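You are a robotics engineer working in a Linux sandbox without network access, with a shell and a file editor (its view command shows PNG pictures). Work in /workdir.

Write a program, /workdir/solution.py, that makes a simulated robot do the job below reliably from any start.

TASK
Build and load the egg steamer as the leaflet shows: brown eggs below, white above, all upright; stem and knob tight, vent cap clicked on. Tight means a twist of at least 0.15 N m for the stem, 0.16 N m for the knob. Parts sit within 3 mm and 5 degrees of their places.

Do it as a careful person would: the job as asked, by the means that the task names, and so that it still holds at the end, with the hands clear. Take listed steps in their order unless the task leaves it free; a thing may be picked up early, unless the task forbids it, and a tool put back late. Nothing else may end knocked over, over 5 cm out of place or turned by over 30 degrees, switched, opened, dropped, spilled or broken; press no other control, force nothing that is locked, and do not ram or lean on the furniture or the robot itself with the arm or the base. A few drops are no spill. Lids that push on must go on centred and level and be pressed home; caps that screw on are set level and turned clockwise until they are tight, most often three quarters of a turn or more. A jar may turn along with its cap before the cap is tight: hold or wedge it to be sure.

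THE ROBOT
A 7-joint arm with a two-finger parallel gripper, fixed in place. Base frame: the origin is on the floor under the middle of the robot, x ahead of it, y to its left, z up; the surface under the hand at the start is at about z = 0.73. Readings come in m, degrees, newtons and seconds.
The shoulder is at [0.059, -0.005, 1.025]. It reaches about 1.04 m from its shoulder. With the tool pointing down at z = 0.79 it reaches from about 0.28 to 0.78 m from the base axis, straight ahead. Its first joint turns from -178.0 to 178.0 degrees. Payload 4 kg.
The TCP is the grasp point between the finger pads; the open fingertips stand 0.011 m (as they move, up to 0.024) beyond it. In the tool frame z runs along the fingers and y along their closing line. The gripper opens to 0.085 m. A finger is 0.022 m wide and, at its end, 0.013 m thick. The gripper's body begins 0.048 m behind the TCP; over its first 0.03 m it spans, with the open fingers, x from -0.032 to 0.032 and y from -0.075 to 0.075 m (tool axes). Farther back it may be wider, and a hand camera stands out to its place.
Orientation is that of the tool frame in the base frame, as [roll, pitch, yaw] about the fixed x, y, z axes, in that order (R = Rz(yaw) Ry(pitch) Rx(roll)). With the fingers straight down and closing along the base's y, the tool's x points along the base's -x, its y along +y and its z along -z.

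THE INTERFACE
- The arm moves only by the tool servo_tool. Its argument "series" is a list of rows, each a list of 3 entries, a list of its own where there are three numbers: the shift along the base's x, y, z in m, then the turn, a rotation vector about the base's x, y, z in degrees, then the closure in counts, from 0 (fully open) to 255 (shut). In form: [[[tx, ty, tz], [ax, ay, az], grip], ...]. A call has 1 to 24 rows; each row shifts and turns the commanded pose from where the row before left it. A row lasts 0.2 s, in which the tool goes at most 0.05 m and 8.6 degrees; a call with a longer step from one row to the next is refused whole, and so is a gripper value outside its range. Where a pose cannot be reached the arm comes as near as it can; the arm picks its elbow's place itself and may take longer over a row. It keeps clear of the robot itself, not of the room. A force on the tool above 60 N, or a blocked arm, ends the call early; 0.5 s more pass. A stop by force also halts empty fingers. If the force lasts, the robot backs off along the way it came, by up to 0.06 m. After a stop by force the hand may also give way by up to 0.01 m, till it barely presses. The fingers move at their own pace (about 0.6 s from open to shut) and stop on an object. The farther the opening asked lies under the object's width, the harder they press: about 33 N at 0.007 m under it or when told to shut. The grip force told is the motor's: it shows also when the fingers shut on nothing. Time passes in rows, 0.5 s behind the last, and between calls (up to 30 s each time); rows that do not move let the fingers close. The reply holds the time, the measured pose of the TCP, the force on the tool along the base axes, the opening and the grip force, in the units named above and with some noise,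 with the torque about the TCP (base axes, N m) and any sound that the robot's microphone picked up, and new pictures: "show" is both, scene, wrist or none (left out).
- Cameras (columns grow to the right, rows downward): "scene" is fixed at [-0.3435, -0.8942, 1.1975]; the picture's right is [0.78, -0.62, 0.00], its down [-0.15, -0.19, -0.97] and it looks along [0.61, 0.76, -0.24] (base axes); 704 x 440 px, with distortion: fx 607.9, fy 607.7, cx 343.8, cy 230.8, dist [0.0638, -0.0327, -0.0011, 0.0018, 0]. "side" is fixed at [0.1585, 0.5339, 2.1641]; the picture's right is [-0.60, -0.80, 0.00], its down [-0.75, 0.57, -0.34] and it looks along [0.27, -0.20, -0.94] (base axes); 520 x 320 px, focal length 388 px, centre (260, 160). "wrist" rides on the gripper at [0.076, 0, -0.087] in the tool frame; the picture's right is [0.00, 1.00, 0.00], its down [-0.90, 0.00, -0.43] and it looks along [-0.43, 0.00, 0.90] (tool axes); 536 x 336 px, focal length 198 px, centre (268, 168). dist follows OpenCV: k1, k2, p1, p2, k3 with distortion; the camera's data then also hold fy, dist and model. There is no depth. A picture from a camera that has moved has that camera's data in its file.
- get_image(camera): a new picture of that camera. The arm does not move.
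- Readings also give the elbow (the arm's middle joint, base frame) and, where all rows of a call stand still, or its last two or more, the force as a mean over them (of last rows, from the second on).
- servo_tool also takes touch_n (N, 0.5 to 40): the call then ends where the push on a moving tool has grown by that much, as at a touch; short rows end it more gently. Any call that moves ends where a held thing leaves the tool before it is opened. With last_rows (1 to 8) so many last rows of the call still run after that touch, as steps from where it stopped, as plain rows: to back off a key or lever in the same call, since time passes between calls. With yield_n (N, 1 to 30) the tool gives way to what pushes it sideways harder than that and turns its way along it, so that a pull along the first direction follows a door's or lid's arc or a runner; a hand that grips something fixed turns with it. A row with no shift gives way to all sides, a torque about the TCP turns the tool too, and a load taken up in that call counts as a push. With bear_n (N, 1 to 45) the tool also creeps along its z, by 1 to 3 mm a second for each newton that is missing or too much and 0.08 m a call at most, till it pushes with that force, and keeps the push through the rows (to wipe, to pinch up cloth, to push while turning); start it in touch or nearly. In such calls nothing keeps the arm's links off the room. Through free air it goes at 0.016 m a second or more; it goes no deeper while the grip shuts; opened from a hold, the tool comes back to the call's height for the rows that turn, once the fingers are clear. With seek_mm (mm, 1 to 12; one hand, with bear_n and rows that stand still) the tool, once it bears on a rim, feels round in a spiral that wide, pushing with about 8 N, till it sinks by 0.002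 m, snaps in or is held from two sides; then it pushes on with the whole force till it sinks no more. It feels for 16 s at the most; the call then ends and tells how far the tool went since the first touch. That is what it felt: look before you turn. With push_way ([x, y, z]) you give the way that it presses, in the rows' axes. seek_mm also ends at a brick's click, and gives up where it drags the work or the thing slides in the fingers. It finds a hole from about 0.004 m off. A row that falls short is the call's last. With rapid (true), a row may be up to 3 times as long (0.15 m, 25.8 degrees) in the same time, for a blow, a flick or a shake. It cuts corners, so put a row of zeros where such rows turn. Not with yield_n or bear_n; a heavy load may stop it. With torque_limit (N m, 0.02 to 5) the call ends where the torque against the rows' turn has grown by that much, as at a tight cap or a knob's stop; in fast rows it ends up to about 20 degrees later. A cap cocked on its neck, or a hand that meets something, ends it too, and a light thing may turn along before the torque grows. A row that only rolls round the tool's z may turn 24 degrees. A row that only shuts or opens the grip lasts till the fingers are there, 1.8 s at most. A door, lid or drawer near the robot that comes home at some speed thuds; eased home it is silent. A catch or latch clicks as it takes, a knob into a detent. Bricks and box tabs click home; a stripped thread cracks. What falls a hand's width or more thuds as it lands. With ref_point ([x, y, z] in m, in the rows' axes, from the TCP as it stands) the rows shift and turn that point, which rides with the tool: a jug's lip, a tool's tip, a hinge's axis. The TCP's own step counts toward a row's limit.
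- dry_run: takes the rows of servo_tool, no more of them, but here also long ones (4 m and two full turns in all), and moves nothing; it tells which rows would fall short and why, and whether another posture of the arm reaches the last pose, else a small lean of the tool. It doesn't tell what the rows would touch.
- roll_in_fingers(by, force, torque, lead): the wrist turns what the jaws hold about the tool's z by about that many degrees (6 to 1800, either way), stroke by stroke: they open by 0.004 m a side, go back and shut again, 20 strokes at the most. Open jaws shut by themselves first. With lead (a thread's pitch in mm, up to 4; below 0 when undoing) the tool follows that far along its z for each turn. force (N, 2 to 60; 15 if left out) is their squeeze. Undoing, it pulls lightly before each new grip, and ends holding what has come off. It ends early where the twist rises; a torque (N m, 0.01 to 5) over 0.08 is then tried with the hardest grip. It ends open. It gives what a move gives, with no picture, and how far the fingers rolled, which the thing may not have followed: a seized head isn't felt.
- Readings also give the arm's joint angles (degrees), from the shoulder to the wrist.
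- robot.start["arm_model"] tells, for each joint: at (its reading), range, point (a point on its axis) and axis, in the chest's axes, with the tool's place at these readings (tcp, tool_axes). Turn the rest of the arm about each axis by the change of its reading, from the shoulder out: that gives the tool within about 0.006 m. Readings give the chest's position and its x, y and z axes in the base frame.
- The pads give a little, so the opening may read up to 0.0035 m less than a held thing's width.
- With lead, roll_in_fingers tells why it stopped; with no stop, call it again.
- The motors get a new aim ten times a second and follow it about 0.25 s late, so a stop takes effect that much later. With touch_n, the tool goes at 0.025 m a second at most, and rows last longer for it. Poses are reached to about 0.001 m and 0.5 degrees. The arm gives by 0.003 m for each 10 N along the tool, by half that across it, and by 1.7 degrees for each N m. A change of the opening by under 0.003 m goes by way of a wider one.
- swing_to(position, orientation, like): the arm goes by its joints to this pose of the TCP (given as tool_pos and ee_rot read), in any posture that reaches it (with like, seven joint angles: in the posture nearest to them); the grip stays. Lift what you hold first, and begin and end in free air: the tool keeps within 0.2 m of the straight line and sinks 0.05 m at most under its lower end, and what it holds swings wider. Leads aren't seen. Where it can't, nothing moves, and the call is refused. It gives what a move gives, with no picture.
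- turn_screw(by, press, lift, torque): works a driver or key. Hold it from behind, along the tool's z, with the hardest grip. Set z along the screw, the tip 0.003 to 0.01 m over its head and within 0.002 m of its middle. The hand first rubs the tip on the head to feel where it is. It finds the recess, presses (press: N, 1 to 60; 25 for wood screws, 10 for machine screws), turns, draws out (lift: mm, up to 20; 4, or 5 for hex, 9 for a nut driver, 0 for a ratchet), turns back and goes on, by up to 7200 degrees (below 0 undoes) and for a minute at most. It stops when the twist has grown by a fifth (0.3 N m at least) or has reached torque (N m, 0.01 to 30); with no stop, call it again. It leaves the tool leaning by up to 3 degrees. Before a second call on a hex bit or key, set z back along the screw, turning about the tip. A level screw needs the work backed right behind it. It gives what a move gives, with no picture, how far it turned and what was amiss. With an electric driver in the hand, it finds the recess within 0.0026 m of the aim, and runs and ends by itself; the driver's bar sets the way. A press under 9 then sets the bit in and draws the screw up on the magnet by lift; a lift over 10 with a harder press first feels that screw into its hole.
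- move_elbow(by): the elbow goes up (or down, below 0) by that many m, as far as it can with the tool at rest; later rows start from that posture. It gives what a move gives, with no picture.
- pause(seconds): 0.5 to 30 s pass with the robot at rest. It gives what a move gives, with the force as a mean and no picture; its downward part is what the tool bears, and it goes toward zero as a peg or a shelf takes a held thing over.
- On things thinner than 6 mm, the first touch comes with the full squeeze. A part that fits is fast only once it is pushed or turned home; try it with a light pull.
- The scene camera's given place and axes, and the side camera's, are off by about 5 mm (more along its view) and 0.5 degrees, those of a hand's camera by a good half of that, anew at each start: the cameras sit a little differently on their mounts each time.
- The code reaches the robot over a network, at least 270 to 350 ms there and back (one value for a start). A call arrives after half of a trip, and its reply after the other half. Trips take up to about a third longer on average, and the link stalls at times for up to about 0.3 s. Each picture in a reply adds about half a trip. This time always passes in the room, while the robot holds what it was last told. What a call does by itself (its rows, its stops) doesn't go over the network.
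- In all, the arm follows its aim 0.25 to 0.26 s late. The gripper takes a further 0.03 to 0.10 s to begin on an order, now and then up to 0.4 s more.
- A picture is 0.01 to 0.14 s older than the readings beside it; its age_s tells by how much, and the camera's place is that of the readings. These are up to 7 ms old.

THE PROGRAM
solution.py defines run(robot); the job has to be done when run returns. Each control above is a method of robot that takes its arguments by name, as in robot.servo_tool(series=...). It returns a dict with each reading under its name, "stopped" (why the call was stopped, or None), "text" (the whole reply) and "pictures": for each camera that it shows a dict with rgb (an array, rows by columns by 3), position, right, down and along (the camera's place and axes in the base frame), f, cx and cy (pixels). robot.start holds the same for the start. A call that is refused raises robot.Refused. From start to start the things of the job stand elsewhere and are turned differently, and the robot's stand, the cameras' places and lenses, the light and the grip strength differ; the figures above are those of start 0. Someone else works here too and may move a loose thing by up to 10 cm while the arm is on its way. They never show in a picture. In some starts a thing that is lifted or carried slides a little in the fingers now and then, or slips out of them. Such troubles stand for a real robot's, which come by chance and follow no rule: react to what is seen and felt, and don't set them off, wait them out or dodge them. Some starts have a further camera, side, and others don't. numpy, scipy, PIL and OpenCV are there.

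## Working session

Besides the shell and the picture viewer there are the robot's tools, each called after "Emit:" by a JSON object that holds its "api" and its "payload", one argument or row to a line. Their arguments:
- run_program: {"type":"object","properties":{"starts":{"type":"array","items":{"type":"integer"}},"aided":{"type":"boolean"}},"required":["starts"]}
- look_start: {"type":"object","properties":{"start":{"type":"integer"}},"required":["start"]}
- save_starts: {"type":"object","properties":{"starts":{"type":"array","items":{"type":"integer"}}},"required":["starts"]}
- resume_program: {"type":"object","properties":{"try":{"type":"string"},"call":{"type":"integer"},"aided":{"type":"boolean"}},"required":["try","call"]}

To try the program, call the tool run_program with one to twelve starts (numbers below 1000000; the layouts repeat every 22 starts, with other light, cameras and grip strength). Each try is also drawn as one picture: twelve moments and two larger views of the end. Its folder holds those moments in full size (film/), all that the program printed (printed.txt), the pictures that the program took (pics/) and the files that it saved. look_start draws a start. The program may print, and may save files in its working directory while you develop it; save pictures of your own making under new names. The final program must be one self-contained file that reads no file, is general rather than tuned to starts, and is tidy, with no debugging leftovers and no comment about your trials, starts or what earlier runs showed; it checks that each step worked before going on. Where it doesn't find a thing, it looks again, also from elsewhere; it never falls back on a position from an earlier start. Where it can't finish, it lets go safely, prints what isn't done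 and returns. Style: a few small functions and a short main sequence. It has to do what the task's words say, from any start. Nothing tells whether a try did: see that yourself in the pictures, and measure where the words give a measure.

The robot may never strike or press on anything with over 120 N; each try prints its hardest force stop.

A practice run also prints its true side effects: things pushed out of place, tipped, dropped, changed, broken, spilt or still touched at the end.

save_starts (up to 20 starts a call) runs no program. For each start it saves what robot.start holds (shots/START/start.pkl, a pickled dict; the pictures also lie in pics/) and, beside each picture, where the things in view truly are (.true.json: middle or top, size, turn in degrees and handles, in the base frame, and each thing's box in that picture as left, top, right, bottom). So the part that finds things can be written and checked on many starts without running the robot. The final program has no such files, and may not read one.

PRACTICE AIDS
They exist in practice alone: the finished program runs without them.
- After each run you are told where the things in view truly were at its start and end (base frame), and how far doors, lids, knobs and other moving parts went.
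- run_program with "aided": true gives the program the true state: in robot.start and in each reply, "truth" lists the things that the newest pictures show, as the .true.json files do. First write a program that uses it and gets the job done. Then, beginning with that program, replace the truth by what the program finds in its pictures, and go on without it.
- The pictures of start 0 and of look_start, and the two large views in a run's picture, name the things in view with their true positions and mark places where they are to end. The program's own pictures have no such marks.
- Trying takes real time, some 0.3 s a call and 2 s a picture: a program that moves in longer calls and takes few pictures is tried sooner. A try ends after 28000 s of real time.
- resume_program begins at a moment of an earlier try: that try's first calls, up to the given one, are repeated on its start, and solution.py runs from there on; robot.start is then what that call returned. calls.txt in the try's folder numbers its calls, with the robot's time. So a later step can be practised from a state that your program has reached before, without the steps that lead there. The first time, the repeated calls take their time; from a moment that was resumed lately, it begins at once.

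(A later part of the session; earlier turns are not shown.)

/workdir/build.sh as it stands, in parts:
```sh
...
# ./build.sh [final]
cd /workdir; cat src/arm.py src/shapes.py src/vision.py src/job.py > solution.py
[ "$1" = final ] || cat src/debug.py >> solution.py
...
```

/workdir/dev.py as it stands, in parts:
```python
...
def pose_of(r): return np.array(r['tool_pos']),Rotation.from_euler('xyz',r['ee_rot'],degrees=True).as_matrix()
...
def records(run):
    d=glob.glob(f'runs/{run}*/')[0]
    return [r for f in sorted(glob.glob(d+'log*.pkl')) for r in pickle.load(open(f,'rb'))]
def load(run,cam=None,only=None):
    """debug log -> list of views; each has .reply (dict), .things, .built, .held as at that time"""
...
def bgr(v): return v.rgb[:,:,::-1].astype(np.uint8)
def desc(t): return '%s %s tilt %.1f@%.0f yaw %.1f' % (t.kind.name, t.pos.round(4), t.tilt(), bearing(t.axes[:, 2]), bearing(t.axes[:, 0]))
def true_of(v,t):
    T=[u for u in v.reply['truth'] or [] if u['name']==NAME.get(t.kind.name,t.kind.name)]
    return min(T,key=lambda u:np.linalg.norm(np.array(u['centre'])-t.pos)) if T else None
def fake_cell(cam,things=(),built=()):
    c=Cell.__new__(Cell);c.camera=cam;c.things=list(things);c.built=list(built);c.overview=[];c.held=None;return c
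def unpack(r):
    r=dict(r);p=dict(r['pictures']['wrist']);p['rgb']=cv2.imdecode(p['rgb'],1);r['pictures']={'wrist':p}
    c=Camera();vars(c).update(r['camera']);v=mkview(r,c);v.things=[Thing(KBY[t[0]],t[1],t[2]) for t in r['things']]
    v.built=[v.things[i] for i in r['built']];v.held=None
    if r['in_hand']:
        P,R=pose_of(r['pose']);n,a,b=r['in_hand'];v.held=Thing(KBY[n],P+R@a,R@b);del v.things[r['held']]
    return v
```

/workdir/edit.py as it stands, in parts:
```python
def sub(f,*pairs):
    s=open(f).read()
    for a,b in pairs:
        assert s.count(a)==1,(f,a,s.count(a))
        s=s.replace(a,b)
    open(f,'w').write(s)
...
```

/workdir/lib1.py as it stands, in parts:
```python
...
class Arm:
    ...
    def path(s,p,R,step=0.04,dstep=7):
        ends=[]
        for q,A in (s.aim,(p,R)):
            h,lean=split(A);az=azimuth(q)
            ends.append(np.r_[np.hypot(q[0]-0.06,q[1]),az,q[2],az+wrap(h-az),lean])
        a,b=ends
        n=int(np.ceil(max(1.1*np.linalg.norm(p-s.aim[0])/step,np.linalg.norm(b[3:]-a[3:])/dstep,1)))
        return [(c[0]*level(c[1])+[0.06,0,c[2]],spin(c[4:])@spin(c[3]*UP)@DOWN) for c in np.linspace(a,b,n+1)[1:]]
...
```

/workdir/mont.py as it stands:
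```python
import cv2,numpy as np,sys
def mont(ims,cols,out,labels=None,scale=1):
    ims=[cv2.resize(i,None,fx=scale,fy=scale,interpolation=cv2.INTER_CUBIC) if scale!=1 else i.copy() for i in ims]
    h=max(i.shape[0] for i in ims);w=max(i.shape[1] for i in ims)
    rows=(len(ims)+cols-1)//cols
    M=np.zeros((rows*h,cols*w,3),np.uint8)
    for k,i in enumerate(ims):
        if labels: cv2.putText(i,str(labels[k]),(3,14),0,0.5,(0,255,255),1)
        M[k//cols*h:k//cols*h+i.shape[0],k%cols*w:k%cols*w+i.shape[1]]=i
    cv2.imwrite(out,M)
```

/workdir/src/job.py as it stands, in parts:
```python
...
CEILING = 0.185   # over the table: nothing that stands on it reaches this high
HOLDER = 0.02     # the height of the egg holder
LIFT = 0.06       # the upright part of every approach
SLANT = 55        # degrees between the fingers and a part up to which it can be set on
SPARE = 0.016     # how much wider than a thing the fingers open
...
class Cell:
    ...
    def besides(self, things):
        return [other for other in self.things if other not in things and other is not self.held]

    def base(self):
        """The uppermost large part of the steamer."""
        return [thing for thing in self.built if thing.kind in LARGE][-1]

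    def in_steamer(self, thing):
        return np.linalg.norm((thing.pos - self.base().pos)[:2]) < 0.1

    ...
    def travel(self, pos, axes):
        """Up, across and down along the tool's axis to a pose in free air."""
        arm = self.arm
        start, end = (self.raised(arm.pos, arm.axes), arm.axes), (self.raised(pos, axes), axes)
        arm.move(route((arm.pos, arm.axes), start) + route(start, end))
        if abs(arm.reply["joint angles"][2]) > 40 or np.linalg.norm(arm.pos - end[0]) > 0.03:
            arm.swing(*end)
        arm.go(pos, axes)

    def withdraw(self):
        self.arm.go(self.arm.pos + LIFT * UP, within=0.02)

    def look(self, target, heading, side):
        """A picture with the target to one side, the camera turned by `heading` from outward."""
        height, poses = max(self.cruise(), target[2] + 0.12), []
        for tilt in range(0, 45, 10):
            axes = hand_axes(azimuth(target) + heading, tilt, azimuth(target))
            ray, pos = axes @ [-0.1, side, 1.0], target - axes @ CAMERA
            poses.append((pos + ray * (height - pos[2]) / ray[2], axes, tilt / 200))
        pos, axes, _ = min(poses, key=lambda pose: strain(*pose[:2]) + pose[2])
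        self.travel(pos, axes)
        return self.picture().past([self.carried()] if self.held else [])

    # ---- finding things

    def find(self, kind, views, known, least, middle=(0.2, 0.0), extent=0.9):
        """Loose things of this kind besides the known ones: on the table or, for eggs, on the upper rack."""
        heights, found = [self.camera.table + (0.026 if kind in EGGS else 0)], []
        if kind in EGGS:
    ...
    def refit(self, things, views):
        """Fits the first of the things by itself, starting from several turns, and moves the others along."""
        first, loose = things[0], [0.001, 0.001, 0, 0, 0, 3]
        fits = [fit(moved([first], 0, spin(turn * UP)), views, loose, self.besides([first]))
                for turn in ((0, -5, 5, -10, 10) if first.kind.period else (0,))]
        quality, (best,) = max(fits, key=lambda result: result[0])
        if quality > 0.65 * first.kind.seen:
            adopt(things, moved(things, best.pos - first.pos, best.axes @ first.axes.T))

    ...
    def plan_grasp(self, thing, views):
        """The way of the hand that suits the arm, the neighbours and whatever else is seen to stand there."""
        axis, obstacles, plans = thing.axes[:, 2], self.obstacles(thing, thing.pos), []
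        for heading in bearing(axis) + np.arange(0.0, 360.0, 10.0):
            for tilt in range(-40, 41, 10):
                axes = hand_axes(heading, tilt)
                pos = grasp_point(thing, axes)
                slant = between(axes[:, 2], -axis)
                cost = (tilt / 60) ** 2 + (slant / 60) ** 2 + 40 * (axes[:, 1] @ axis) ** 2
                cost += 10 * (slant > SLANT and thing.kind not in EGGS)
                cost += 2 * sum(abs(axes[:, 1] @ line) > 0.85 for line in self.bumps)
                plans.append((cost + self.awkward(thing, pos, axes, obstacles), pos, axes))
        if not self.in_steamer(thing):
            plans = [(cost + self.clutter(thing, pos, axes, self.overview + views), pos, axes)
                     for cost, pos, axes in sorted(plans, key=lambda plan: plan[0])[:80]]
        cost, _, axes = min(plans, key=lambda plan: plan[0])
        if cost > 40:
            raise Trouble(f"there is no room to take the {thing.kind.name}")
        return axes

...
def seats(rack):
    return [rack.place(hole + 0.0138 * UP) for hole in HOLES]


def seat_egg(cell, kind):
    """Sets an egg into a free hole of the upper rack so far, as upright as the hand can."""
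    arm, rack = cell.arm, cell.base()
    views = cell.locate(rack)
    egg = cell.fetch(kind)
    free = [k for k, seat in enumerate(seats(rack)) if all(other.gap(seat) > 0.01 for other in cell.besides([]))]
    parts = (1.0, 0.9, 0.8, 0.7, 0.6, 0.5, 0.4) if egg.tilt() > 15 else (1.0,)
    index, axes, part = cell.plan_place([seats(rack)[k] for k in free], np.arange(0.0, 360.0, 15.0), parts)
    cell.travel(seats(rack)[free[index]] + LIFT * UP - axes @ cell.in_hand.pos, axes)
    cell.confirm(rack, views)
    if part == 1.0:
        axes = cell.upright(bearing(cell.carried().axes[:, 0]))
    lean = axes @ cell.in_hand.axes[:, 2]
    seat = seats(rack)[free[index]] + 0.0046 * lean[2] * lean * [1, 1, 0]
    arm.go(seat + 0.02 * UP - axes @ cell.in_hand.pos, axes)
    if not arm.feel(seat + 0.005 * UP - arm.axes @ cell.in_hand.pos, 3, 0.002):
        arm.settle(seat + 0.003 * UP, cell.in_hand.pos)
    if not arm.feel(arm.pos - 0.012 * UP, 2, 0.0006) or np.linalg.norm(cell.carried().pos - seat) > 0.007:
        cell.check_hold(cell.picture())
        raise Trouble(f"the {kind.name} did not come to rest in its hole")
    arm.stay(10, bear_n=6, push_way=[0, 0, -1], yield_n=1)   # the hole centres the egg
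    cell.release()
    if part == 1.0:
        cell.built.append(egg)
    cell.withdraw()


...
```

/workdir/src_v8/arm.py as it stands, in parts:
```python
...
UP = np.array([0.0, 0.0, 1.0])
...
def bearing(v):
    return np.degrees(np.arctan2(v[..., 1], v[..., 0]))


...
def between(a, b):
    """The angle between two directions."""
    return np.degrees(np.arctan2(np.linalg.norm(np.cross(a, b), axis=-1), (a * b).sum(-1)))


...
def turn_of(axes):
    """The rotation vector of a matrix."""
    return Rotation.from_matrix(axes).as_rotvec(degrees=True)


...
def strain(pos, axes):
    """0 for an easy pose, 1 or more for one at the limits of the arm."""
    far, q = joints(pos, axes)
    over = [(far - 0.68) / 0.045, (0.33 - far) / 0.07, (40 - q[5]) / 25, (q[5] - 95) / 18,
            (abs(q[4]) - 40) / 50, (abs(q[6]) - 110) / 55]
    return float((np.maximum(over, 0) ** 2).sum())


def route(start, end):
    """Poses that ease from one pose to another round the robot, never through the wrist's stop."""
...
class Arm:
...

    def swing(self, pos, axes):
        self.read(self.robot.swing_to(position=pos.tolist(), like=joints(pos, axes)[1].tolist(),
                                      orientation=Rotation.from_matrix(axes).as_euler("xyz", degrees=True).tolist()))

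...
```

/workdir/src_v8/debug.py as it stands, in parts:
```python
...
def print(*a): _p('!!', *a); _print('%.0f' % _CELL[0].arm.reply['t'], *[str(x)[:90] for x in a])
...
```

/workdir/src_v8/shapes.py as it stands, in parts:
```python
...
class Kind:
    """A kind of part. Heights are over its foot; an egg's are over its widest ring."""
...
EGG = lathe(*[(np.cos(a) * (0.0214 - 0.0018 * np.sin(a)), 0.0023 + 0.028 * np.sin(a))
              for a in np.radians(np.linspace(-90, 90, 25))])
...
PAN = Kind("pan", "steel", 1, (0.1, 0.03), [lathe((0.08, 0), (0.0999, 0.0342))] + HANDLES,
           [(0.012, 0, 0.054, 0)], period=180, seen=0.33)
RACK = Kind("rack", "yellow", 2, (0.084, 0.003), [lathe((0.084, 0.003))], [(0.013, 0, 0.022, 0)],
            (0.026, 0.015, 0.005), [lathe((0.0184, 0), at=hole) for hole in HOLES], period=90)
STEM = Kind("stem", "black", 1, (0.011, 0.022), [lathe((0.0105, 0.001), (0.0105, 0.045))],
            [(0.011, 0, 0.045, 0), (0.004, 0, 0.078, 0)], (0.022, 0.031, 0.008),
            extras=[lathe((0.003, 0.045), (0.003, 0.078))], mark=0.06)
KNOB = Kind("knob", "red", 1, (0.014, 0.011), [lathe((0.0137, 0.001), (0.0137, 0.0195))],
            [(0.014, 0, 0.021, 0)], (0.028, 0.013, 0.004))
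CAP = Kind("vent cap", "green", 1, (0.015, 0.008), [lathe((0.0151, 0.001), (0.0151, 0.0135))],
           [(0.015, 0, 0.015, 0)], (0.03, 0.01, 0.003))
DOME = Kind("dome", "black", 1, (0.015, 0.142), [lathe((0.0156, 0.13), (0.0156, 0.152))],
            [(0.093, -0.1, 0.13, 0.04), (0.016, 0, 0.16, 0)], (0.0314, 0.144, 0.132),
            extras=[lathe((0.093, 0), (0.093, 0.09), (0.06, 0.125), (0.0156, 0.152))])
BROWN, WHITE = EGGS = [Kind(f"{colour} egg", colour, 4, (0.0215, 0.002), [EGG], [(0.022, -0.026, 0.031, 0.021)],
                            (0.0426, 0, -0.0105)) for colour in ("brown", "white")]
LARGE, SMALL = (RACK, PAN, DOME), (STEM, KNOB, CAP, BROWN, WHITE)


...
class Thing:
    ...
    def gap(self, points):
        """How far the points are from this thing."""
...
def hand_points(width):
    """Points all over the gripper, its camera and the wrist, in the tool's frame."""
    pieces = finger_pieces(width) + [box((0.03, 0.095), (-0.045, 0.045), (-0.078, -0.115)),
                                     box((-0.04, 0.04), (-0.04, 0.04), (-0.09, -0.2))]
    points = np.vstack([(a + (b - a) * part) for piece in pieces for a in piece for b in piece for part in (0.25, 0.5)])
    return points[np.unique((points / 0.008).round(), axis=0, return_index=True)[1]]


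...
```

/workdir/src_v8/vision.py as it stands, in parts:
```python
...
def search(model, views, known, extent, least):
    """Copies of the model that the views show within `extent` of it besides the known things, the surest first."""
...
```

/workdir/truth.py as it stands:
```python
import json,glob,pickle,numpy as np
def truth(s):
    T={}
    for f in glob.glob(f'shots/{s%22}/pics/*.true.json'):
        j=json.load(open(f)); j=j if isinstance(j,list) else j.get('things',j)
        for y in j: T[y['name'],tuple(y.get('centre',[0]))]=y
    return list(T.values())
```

View /workdir/runs/036_start131/film.png

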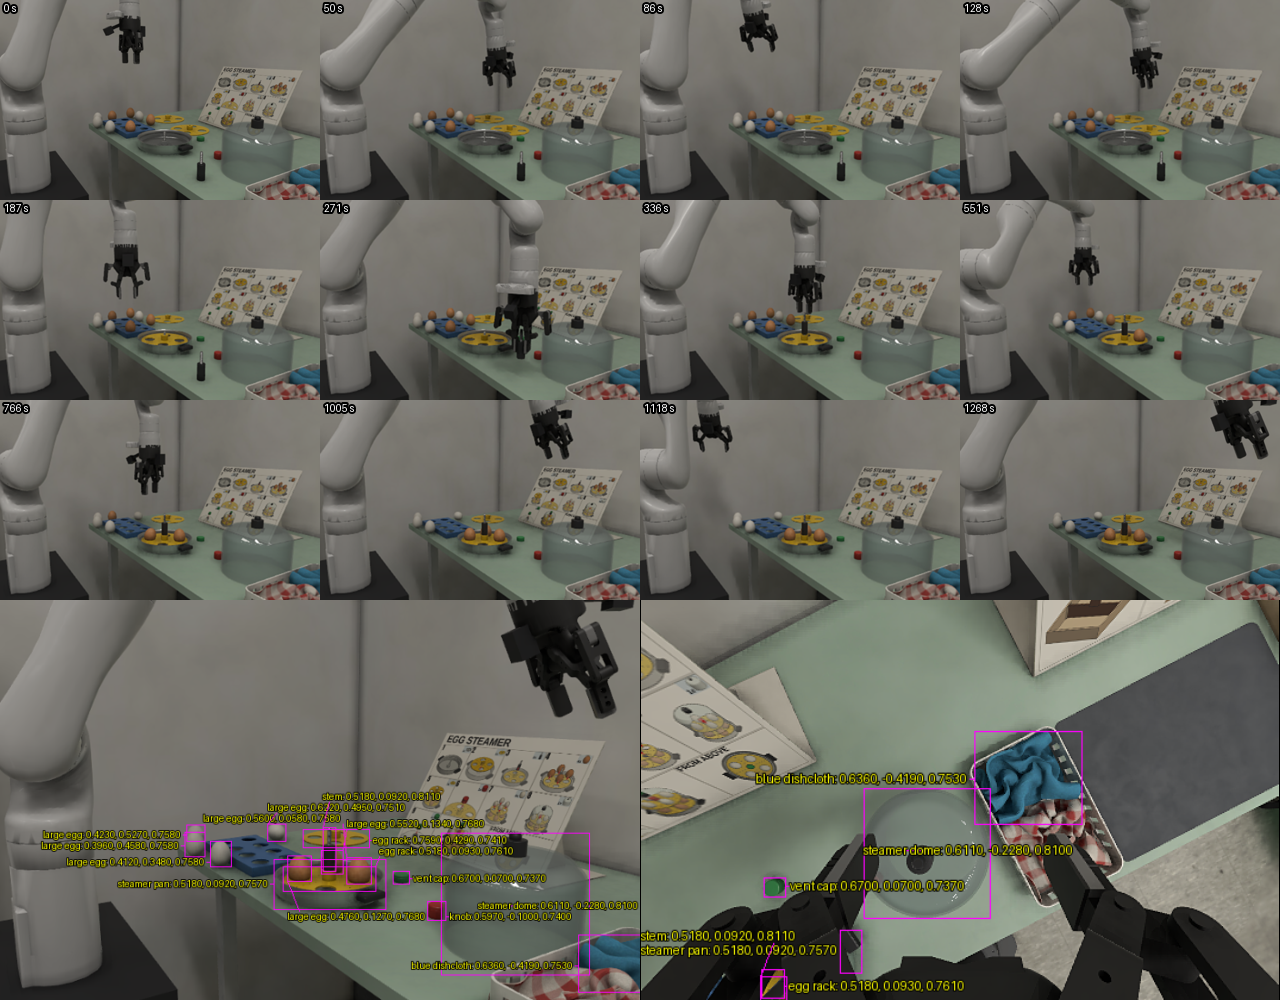

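```bash
cd /workdir && cat > t47.py <<'EOF'
# error of the pan's multi-start fit, by step
import re,glob,sys,numpy as np
E={};M={}
for f in sorted(glob.glob(f'runs/{sys.argv[1]}_*/trace.txt')):
    step=0;cur=[]
    for l in open(f):
        m=re.search(r'=== step (\d+)',l)
        if m: step=int(m[1])
        m=re.search(r'fit refit \d+v \d+t q ([\d.]+) pan \[[^\]]*\] tilt \S+ yaw (\S+) TRUE \[[^\]]*\] yaw (\S+)',l)
        if m:
            cur.append((float(m[1]),(float(m[2])-float(m[3])+90)%180-90))
            if len(cur)==5:
                q,e=max(cur);E.setdefault(step,[]).append(e);wrong=[x[0] for x in cur if abs(x[1])>3];M.setdefault(step,[]).append(q-max(wrong,default=0))
                if abs(e)>1.5: print(f,step,cur)
                cur=[]
for s in E: print(s,len(E[s]),'max err %.1f'%np.abs(E[s]).max(),'min margin %.2f'%min(M[s]))
EOF
python3 t47.py 036; for s in 128 134; do sed 's/ q \[[^]]*\]//' runs/036_start$s/trace.txt | grep -B7 -A1 "met something" | cut -c1-190; done
```

```text
1 12 max err 0.4 min margin 0.09
2 13 max err 0.4 min margin 0.11
3 12 max err 0.5 min margin 0.11
4 12 max err 0.5 min margin 0.10
5 40 max err 0.5 min margin 0.08
6 11 max err 0.6 min margin 0.11
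7 13 max err 0.6 min margin 0.13
8 11 max err 0.5 min margin 0.11
9 11 max err 0.4 min margin 0.13
10 31 max err 0.4 min margin 0.11
11 11 max err 0.4 min margin 0.46
12 13 max err 0.4 min margin 0.53
13 11 max err 0.4 min margin 0.55
15 13 max err 0.3 min margin 0.48
1160.8      #584 st 15 {'touch_n': 5} [0.5624, -0.2487, 0.7621] F [0.2, -1.0, 2.1] Mz -0.02 w 0.0441 0.1 
1165.2      #585 st 1  [0.5628, -0.2503, 0.7591] F [-0.1, -2.3, 5.5] Mz 0.03 w 0.0441 0.1 
1166.2      #586 st 1  [0.5625, -0.2491, 0.7582] F [0.1, -2.0, 6.1] Mz -0.06 w 0.0441 0.1 
1167.2      #587 st 1  [0.5623, -0.2494, 0.758] F [-0.7, -3.1, 7.2] Mz 0.03 w 0.0441 0.0 
1168.2      #588 st 1  [0.562, -0.2499, 0.7568] F [-1.1, -2.2, 7.6] Mz 0.0 w 0.0441 0.1 
1169.3      #589 st 1  [0.562, -0.2491, 0.7569] F [-0.5, -2.4, 6.9] Mz 0.02 w 0.0441 0.1 
1170.3      #590 st 8  [0.562, -0.2491, 0.7568] F [-1.2, -2.5, 7.3] Mz 0.0 w 0.0441 0.1 ['mean force: [-0.41, -2.92, 7.27]']
1172.8 !! Setback: the hand met something at the knob
1172.8 > recover
--
1202.5      #607 st 24  [0.5131, -0.2807, 0.9412] F [0.2, -0.9, -0.1] Mz -0.01 w 0.044 0.0 
1208.2      #608 st 6  [0.5187, -0.2741, 0.9404] F [-0.6, -0.2, -0.3] Mz 0.0 w 0.044 0.1 
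1210.2      #609 st 5  [0.5566, -0.2505, 0.8186] F [-0.7, 0.1, 0.6] Mz -0.02 w 0.044 0.0 
1212.0    pic 126 reach
1212.0   fit confirm 1v 1t q 0.87 knob [ 0.5628 -0.249   0.729 ] tilt 0.0@0 yaw -0.1 TRUE [0.562, -0.249, 0.74] yaw -10.0 tilt 0
1212.0   fit confirm 3v 1t q 0.79 knob [ 0.5621 -0.2492  0.7297] tilt 0.0@0 yaw 0.4 TRUE [0.562, -0.249, 0.74] yaw -10.0 tilt 0
1212.0      #611 st 14 {'touch_n': 5} [0.5568, -0.2528, 0.7689] F [0.3, -0.3, 1.0] Mz 0.0 w 0.044 0.1 ['stopped in row 14: TOUCH']
1216.3 !! Setback: the hand met something at the knob
1216.3 > recover
 905.2   fit confirm 1v 1t q 0.68 knob [0.4032 0.0038 0.7299] tilt 0.0@0 yaw 5.1 TRUE [0.404, 0.004, 0.74] yaw -89.0 tilt 0
 905.2   fit confirm 3v 1t q 0.75 knob [0.4031 0.0038 0.7296] tilt 0.0@0 yaw 5.3 TRUE [0.404, 0.004, 0.74] yaw -89.0 tilt 0
 905.2      #430 st 14 {'touch_n': 5} [0.4107, 0.0034, 0.7646] F [0.9, 0.1, 2.2] Mz -0.03 w 0.0447 0.0 
 909.5      #431 st 1  [0.4103, 0.0038, 0.7618] F [0.6, 0.0, 5.6] Mz -0.07 w 0.0447 0.0 
 910.5      #432 st 1  [0.4098, 0.0042, 0.7608] F [2.0, 0.7, 7.3] Mz -0.04 w 0.0447 0.0 
 911.6      #433 st 1  [0.4094, 0.0042, 0.7608] F [0.4, 0.7, 6.1] Mz 0.03 w 0.0447 0.1 
 912.6      #434 st 8  [0.4092, 0.0041, 0.7605] F [-0.2, 0.8, 6.6] Mz 0.05 w 0.0447 0.1 ['mean force: [0.32, 0.34, 6.83]']
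 915.0 !! Setback: the hand met something at the knob
 915.0 > recover
```

```bash
cd /workdir && cat > t48.py <<'EOF'
from dev import *
for run,t,pos in (('036_start128',1160.8,[0.562,-0.2491,0.7621]),('036_start128',1212,[0.5568,-0.2528,0.7689]),('036_start134',905.2,[0.4107,0.0034,0.7646])):
    R=records(run);r=min(R,key=lambda r:abs(r['t']-t));v=unpack(r);P,A=pose_of(r['pose'])
    hp=hand_points(.044);H=np.array(pos)+hp@A.T
    print(run,'heading %.0f tilt %.0f toward %.0f'%(bearing(A[:,0]),between(A[:,2],-UP),bearing(A[:,2])))
    for th in v.things:
        g=th.gap(H)
        if g.min()<.04 and th.kind is not KNOB: print('  ',desc(th),'gap %.4f'%g.min(),hp[g.argmin()],true_of(v,th)['centre'] if true_of(v,th) else '')
    up=[x for x in v.built if x.kind is RACK][-1];own=H-up.pos;o=np.hypot(*own[:,:2].T);g=np.hypot(np.maximum(o-.084,0),np.maximum(own[:,2]-.003,0));print('   plate gap %.4f'%g.min(),hp[g.argmin()],(g==0).sum())
    cv2.imwrite('v/%s_%d.png'%(run,t),bgr(v))
EOF
python3 t48.py; python3 -c "
import cv2,numpy as np
cv2.imwrite('/workdir/v/a.png',np.hstack([cv2.imread('/workdir/v/'+f) for f in ('036_start128_1160.png','036_start128_1212.png','036_start134_905.png')]))"
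```

```text
036_start128 heading -110 tilt 0 toward 179
   dome [ 0.6084 -0.1179  0.7302] tilt 0.0@0 yaw 2.3 gap 0.0141 [-0.032  0.    -0.057] [0.608, -0.118, 0.81]
   plate gap 0.2511 [-0.04  0.04 -0.09] 0
036_start128 heading -150 tilt 20 toward 30
   dome [ 0.6084 -0.1179  0.7302] tilt 0.0@0 yaw 2.3 gap 0.0198 [-0.032  0.045 -0.057] [0.609, -0.115, 0.81]
   plate gap 0.2442 [-0.02   0.068 -0.06 ] 0
036_start134 heading 0 tilt 20 toward -179
   rack [0.5352 0.0788 0.7494] tilt 0.0@0 yaw 90.4 gap 0.0382 [ 0.095 -0.045 -0.078] [0.535, 0.079, 0.761]
   rack [0.5357 0.079  0.8165] tilt 0.0@0 yaw -87.9 gap 0.0172 [ 0.095  -0.045  -0.1058] [0.536, 0.079, 0.828]
   pan [0.5356 0.0786 0.7294] tilt 0.0@0 yaw 89.9 gap 0.0191 [ 0.0132 -0.0445 -0.0228] [0.536, 0.079, 0.757]
   stem [0.5355 0.0786 0.771 ] tilt 0.0@0 yaw 0.1 gap 0.0195 [ 0.095  -0.045  -0.0872] [0.536, 0.079, 0.811]
   brown egg [0.4963 0.0406 0.7657] tilt 0.4@-60 yaw 18.0 gap 0.0174 [ 0.0788 -0.045  -0.078 ] [0.497, 0.041, 0.768]
   brown egg [0.5726 0.0402 0.7655] tilt 3.4@47 yaw -11.4 gap 0.0337 [ 0.095 -0.045 -0.078] [0.573, 0.041, 0.768]
   plate gap 0.0000 [ 0.032  -0.045  -0.0622] 12
```

View /workdir/v/a.png

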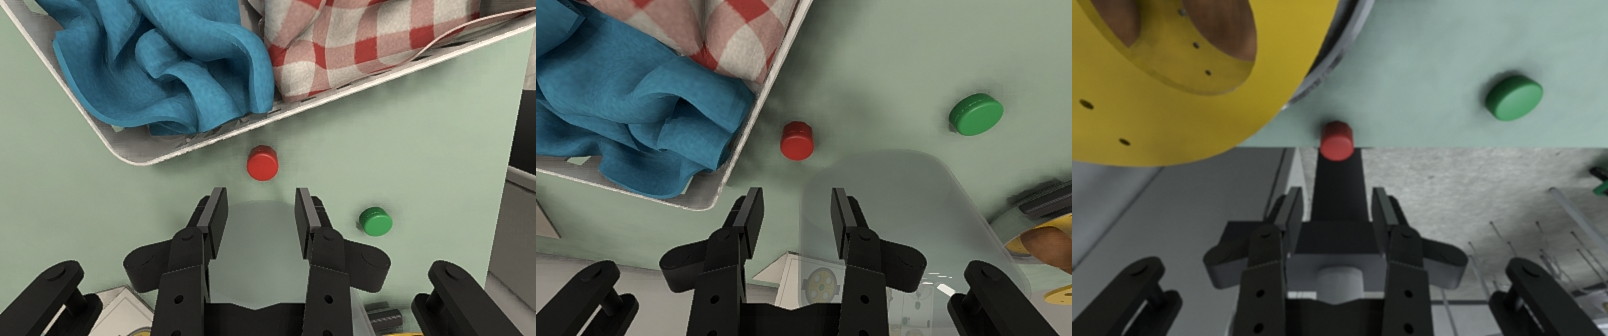

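```bash
cd /workdir && ls shots | tr '\n' ' '; python3 - <<'EOF'
import json,glob,numpy as np
N={}
for f in glob.glob('shots/*/pics/*.true.json')+glob.glob('shots/*/*.true.json'):
    T=json.load(open(f));T=T if isinstance(T,list) else T.get('things',T)
    for t in T:
        N.setdefault(t['name'],set()).add((tuple(np.round(t.get('centre') or t.get('top'),2).tolist()),tuple(np.round(t.get('size',[0]),2).tolist())))
for n,v in N.items():
    if n not in('large egg','egg rack','stem','knob','vent cap','steamer pan','steamer dome'): print(n,len(v),sorted(v)[:3])
EOF
ls shots/$(ls shots | head -1)/pics
```

```text
0 1 10 11 12 13 14 15 16 17 18 19 2 20 21 3 4 5 6 7 8 9 blue dishcloth 1 [((0.59, -0.37, 0.75), (0,))]
egg holder 11 [((0.38, 0.35, 0.74), (0.26, 0.13, 0.02)), ((0.42, 0.36, 0.74), (0.26, 0.13, 0.02)), ((0.44, 0.4, 0.74), (0.26, 0.13, 0.02))]
leaflet 1 [((0.89, 0.07, 0.86), (0.42, 0.19, 0.26))]
red checked towel 1 [((0.56, -0.37, 0.75), (0,))]
000_scene.json
000_scene.png
000_scene.true.json
000_side.json
000_side.png
000_side.true.json
000_wrist.json
000_wrist.png
000_wrist.true.json
```

```bash
cd /workdir && python3 - <<'EOF'
import cv2,numpy as np,os
ims=[]
for s in range(22):
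    f=f'shots/{s}/pics/000_side.png'
    if not os.path.exists(f): f=f'shots/{s}/pics/000_scene.png'
    im=cv2.resize(cv2.imread(f),(330,206),interpolation=cv2.INTER_AREA);cv2.putText(im,str(s),(3,14),0,.5,(0,0,255),1);ims.append(im)
ims+=[np.zeros_like(im)]*2
cv2.imwrite('v/a.png',np.vstack([np.hstack(ims[i:i+4]) for i in range(0,24,4)]))
EOF
```

```text
(no output)
```

View /workdir/v/a.png

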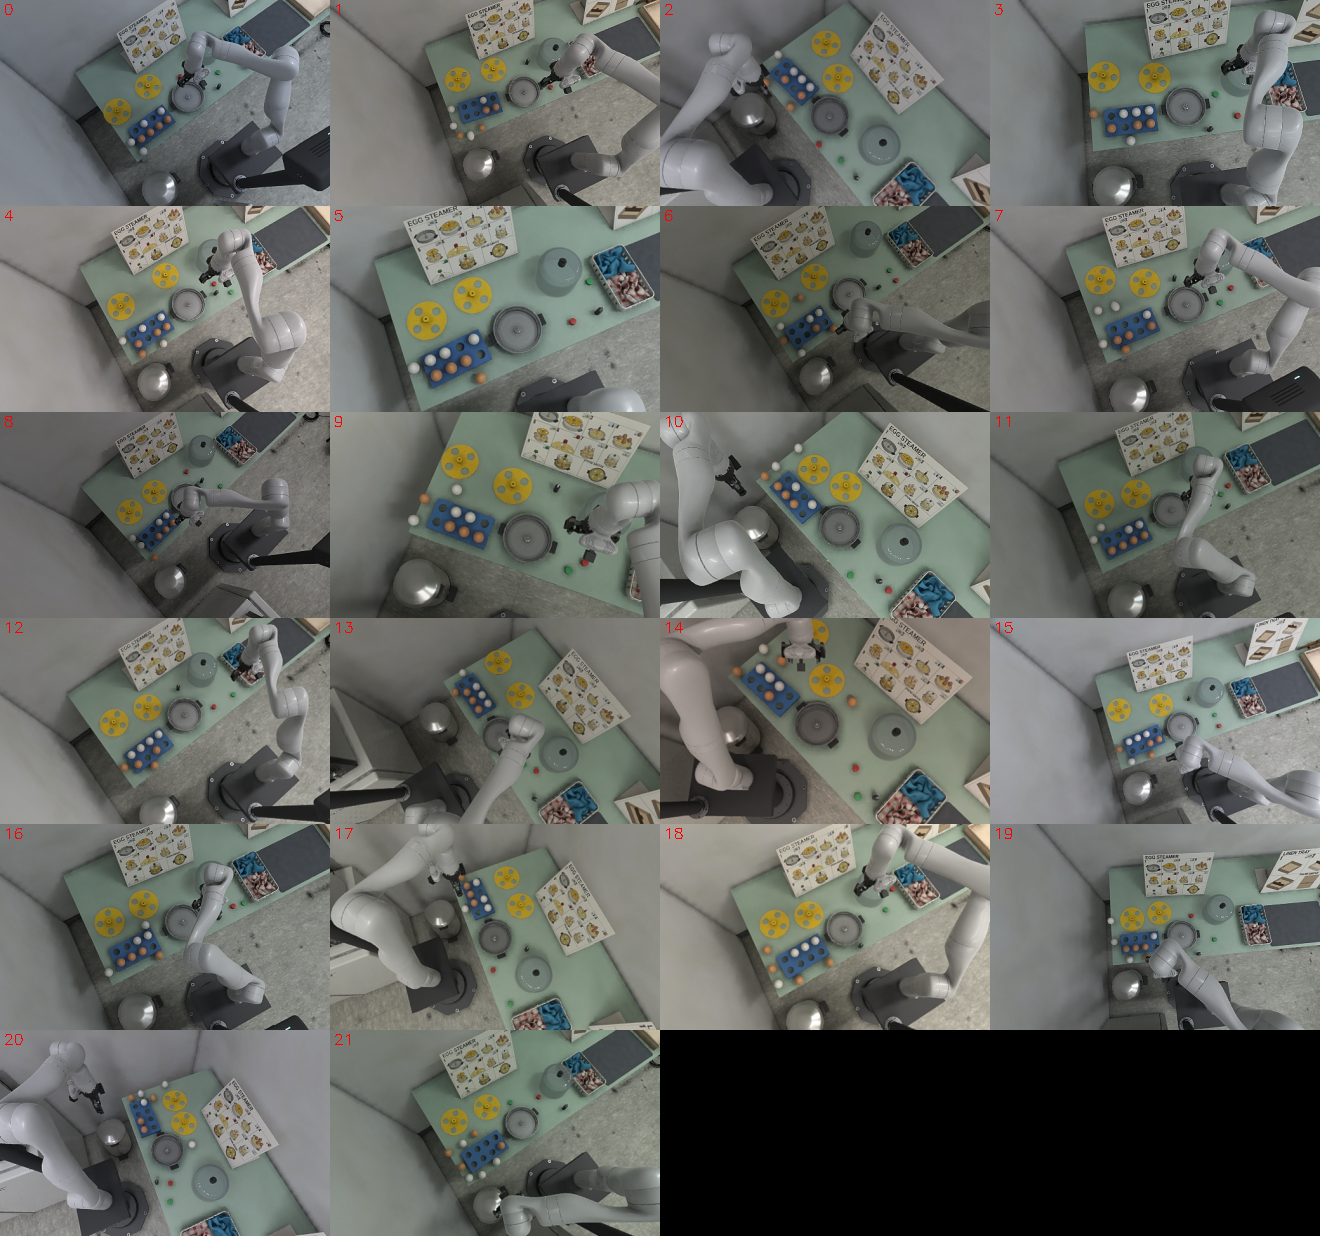

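```bash
cd /workdir && cp -r src src_v9 && cat > e_tmp.py <<'EOF'
from edit import sub
sub('src/shapes.py',
('''LARGE, SMALL = (RACK, PAN, DOME), (STEM, KNOB, CAP, BROWN, WHITE)
''','''STACK = Kind("a rack's plate with all under it", "yellow", 0, (), [], [(0.084, -0.09, 0.003, 0)])
LARGE, SMALL = (RACK, PAN, DOME), (STEM, KNOB, CAP, BROWN, WHITE)
'''))
sub('src/job.py',
('''HOLDER = 0.02     # the height of the egg holder
''','''HOLDER = 0.02     # the height of the egg holder
EGG_TOP = 0.065   # the height of an egg in it
'''),
('''    def in_steamer(self, thing):
''','''    def stack(self):
        return Thing(STACK, self.base().pos, np.eye(3))

    def in_steamer(self, thing):
'''),
('''        arm.move(route((arm.pos, arm.axes), start) + route(start, end))
        if abs(arm.reply["joint angles"][2]) > 40 or np.linalg.norm(arm.pos - end[0]) > 0.03:
            arm.swing(*end)
        arm.go(pos, axes)
''','''        arm.move(route((arm.pos, arm.axes), start) + route(start, end))
        if arm.astray(end[0]):
            arm.swing(*end)
        arm.go(pos, axes)

    def carry_egg(self, pos, axes):
        """Takes the held egg to a pose in free air, no higher than the things in its way require."""
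        arm, things = self.arm, self.besides([]) + [self.stack()]
        body = np.vstack([hand_points(self.held.kind.grip[0] + SPARE), self.in_hand.place(EGG[::7])])
        poses, heights = route((arm.pos, arm.axes), (pos, axes)), []
        for place, way in poses:
            points = place + body @ way.T
            lift = max(self.camera.table + EGG_TOP + 0.02 - points[:, 2].min(), 0)
            while any(thing.gap(points + lift * UP).min() < 0.02 for thing in things):
                lift += 0.005
            heights.append(place[2] + lift)
        rows = np.arange(len(poses))
        heights = (heights - 0.012 * np.maximum(abs(rows[:, None] - rows) - 1, 0)).max(1)   # climb in good time
        poses = [(np.append(place[:2], height), way) for (place, way), height in zip(poses, heights)]
        arm.move(route((arm.pos, arm.axes), poses[0]) + poses[1:])
        if arm.astray(poses[-1][0]):
            self.travel(pos, axes)
        arm.go(pos, axes)
'''),
('''        """Fits the first of the things by itself, starting from several turns, and moves the others along."""
''','''        """Fits the first of the things by itself, the pan from several turns, and moves the others along."""
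'''),
('if first.kind.period else (0,))]','if first.kind is PAN else (0,))]'),
('''        axis, obstacles, plans = thing.axes[:, 2], self.obstacles(thing, thing.pos), []
''','''        axis, outside, plans = thing.axes[:, 2], not self.in_steamer(thing), []
        obstacles = self.obstacles(thing, thing.pos) + ([self.stack()] if outside else [])
'''),
('''        if not self.in_steamer(thing):
            plans = [''','''        if outside:
            plans = ['''),
('''    cell.travel(seats(rack)[free[index]] + LIFT * UP''','''    cell.carry_egg(seats(rack)[free[index]] + LIFT * UP'''),
)
sub('src/arm.py',
('''    def swing(self, pos, axes):
''','''    def astray(self, pos):
        """Whether the arm has fallen short of this place or wound itself out of the plain posture."""
        return abs(self.reply["joint angles"][2]) > 40 or np.linalg.norm(self.pos - pos) > 0.03

    def swing(self, pos, axes):
'''))
EOF
python3 e_tmp.py && ./build.sh && awk 'length>120' solution.py | grep -v "_p(\|_LOG\|_STATES\|_wrap\|_OUT" | head -5
cat > t49.py <<'EOF'
# offline: egg carry paths for the recorded carries
from dev import *
import re
class A:
    def __init__(s,p,a): s.pos,s.axes,s.path=p,a,[]
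    def move(s,poses):
        for p,a in poses: s.path.append((p,np.linalg.norm(p-s.pos),np.linalg.norm(turn_of(a@s.axes.T)),strain(p,a)));s.pos,s.axes=p,a
    def astray(s,p): return False
    def go(s,p,a): s.move(route((s.pos,s.axes),(p,a)))
for run in sys.argv[1:]:
    R=records(run);n=0
    for a,b in zip(R,R[1:]):
        if a['tag']=='reach' and b['tag']=='seat_egg' and b['in_hand']:
            v=unpack(b);c=fake_cell(v.camera,v.things,v.built);c.held=v.held;c.in_hand=Thing(v.held.kind,*b['in_hand'][1:])
            sp,sa=b['source'];c.arm=A(sp+LIFT*UP,sa);t=time.time();c.carry_egg(*pose_of(b['pose']));P=c.arm.path
            n+=1
            if n%3==0: print(v.held.kind.colour,sp[:2].round(2),'z',' '.join('%d'%(p[0][2]*1000) for p in P),'| step %.3f turn %.1f strain %.1f  %.1fs'%(*[max(p[k] for p in P) for k in(1,2,3)],time.time()-t))
EOF
python3 t49.py 036_start128 036_start133 036_start137
```

```text
1290 solution.py
    names = {'rack': 'egg rack', 'pan': 'steamer pan', 'dome': 'steamer dome', 'brown egg': 'large egg', 'white egg': 'large egg'}
def _d(t): return '%s %s tilt %.1f@%.0f yaw %.1f' % (t.kind.name, t.pos.round(4), t.tilt(), bearing(t.axes[:, 2]), bearing(t.axes[:, 0]))
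    return dict(things=[(t.kind.name, t.pos.copy(), t.axes.copy()) for t in T], built=[ix(t) for t in c.built], held=c.held and ix(c.held),
                in_hand=c.held and (c.held.kind.name, c.in_hand.pos.copy(), c.in_hand.axes.copy()), camera=dict(vars(c.camera)), source=c.source, grip=c.arm.grip)
                ex = [l for l in out['text'].split('\n') if l and l.split(':')[0] not in ('t', 'tool_pos', 'ee_rot', 'contact_force', 'moment', 'width', 'finger_force', 'joint angles', 'elbow', 'chest position', 'chest axes', "joints allow a turn about the tool's z of")]
brown [0.48 0.57] z 855 855 855 855 855 855 855 855 855 855 856 856 856 856 856 856 856 856 856 856 856 856 856 856 856 855 855 855 855 855 855 855 855 855 855 855 841 | step 0.025 turn 5.7 strain 0.0  0.0s
brown [0.45 0.17] z 852 838 | step 0.015 turn 2.8 strain 0.0  0.0s
white [0.5  0.31] z 852 852 857 869 881 890 902 905 906 906 906 906 906 906 | step 0.028 turn 6.1 strain 0.0  0.0s
white [0.4  0.58] z 854 854 854 854 854 854 854 854 854 854 854 854 854 854 854 854 855 858 860 863 865 868 870 873 875 878 880 883 885 887 889 891 893 895 897 899 900 902 903 904 905 906 906 906 907 907 907 | step 0.025 turn 6.5 strain 0.0  0.1s
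brown [0.55 0.38] z 853 853 853 853 853 853 853 853 853 853 853 853 853 853 853 853 853 853 853 853 839 | step 0.017 turn 6.7 strain 0.0  0.0s
brown [0.53 0.15] z 853 853 842 | step 0.015 turn 4.2 strain 0.0  0.0s
white [0.44 0.53] z 854 854 855 855 855 855 855 855 855 855 855 857 860 864 867 871 874 878 881 884 887 891 903 911 911 911 910 910 907 905 905 905 905 | step 0.025 turn 4.6 strain 0.0  0.1s
white [0.54 0.6 ] z 855 855 855 855 855 856 856 859 865 870 875 884 896 908 920 920 923 923 923 915 910 910 910 | step 0.039 turn 1.0 strain 0.0  0.1s
brown [0.39 0.39] z 851 851 851 851 851 851 851 851 851 851 851 851 851 851 851 851 851 851 838 | step 0.023 turn 6.1 strain 0.0  0.0s
brown [0.39 0.13] z 854 854 840 | step 0.015 turn 2.5 strain 0.0  0.0s
brown [0.39 0.05] z 853 853 839 | step 0.015 turn 3.0 strain 0.3  0.0s
brown [0.47 0.13] z 854 854 838 | step 0.015 turn 4.3 strain 0.0  0.0s
white [0.45 0.46] z 853 853 853 853 853 853 853 853 853 853 853 856 859 861 864 867 870 873 876 879 881 884 887 889 891 894 896 898 899 901 902 903 904 904 905 905 905 | step 0.017 turn 6.9 strain 0.0  0.1s
```

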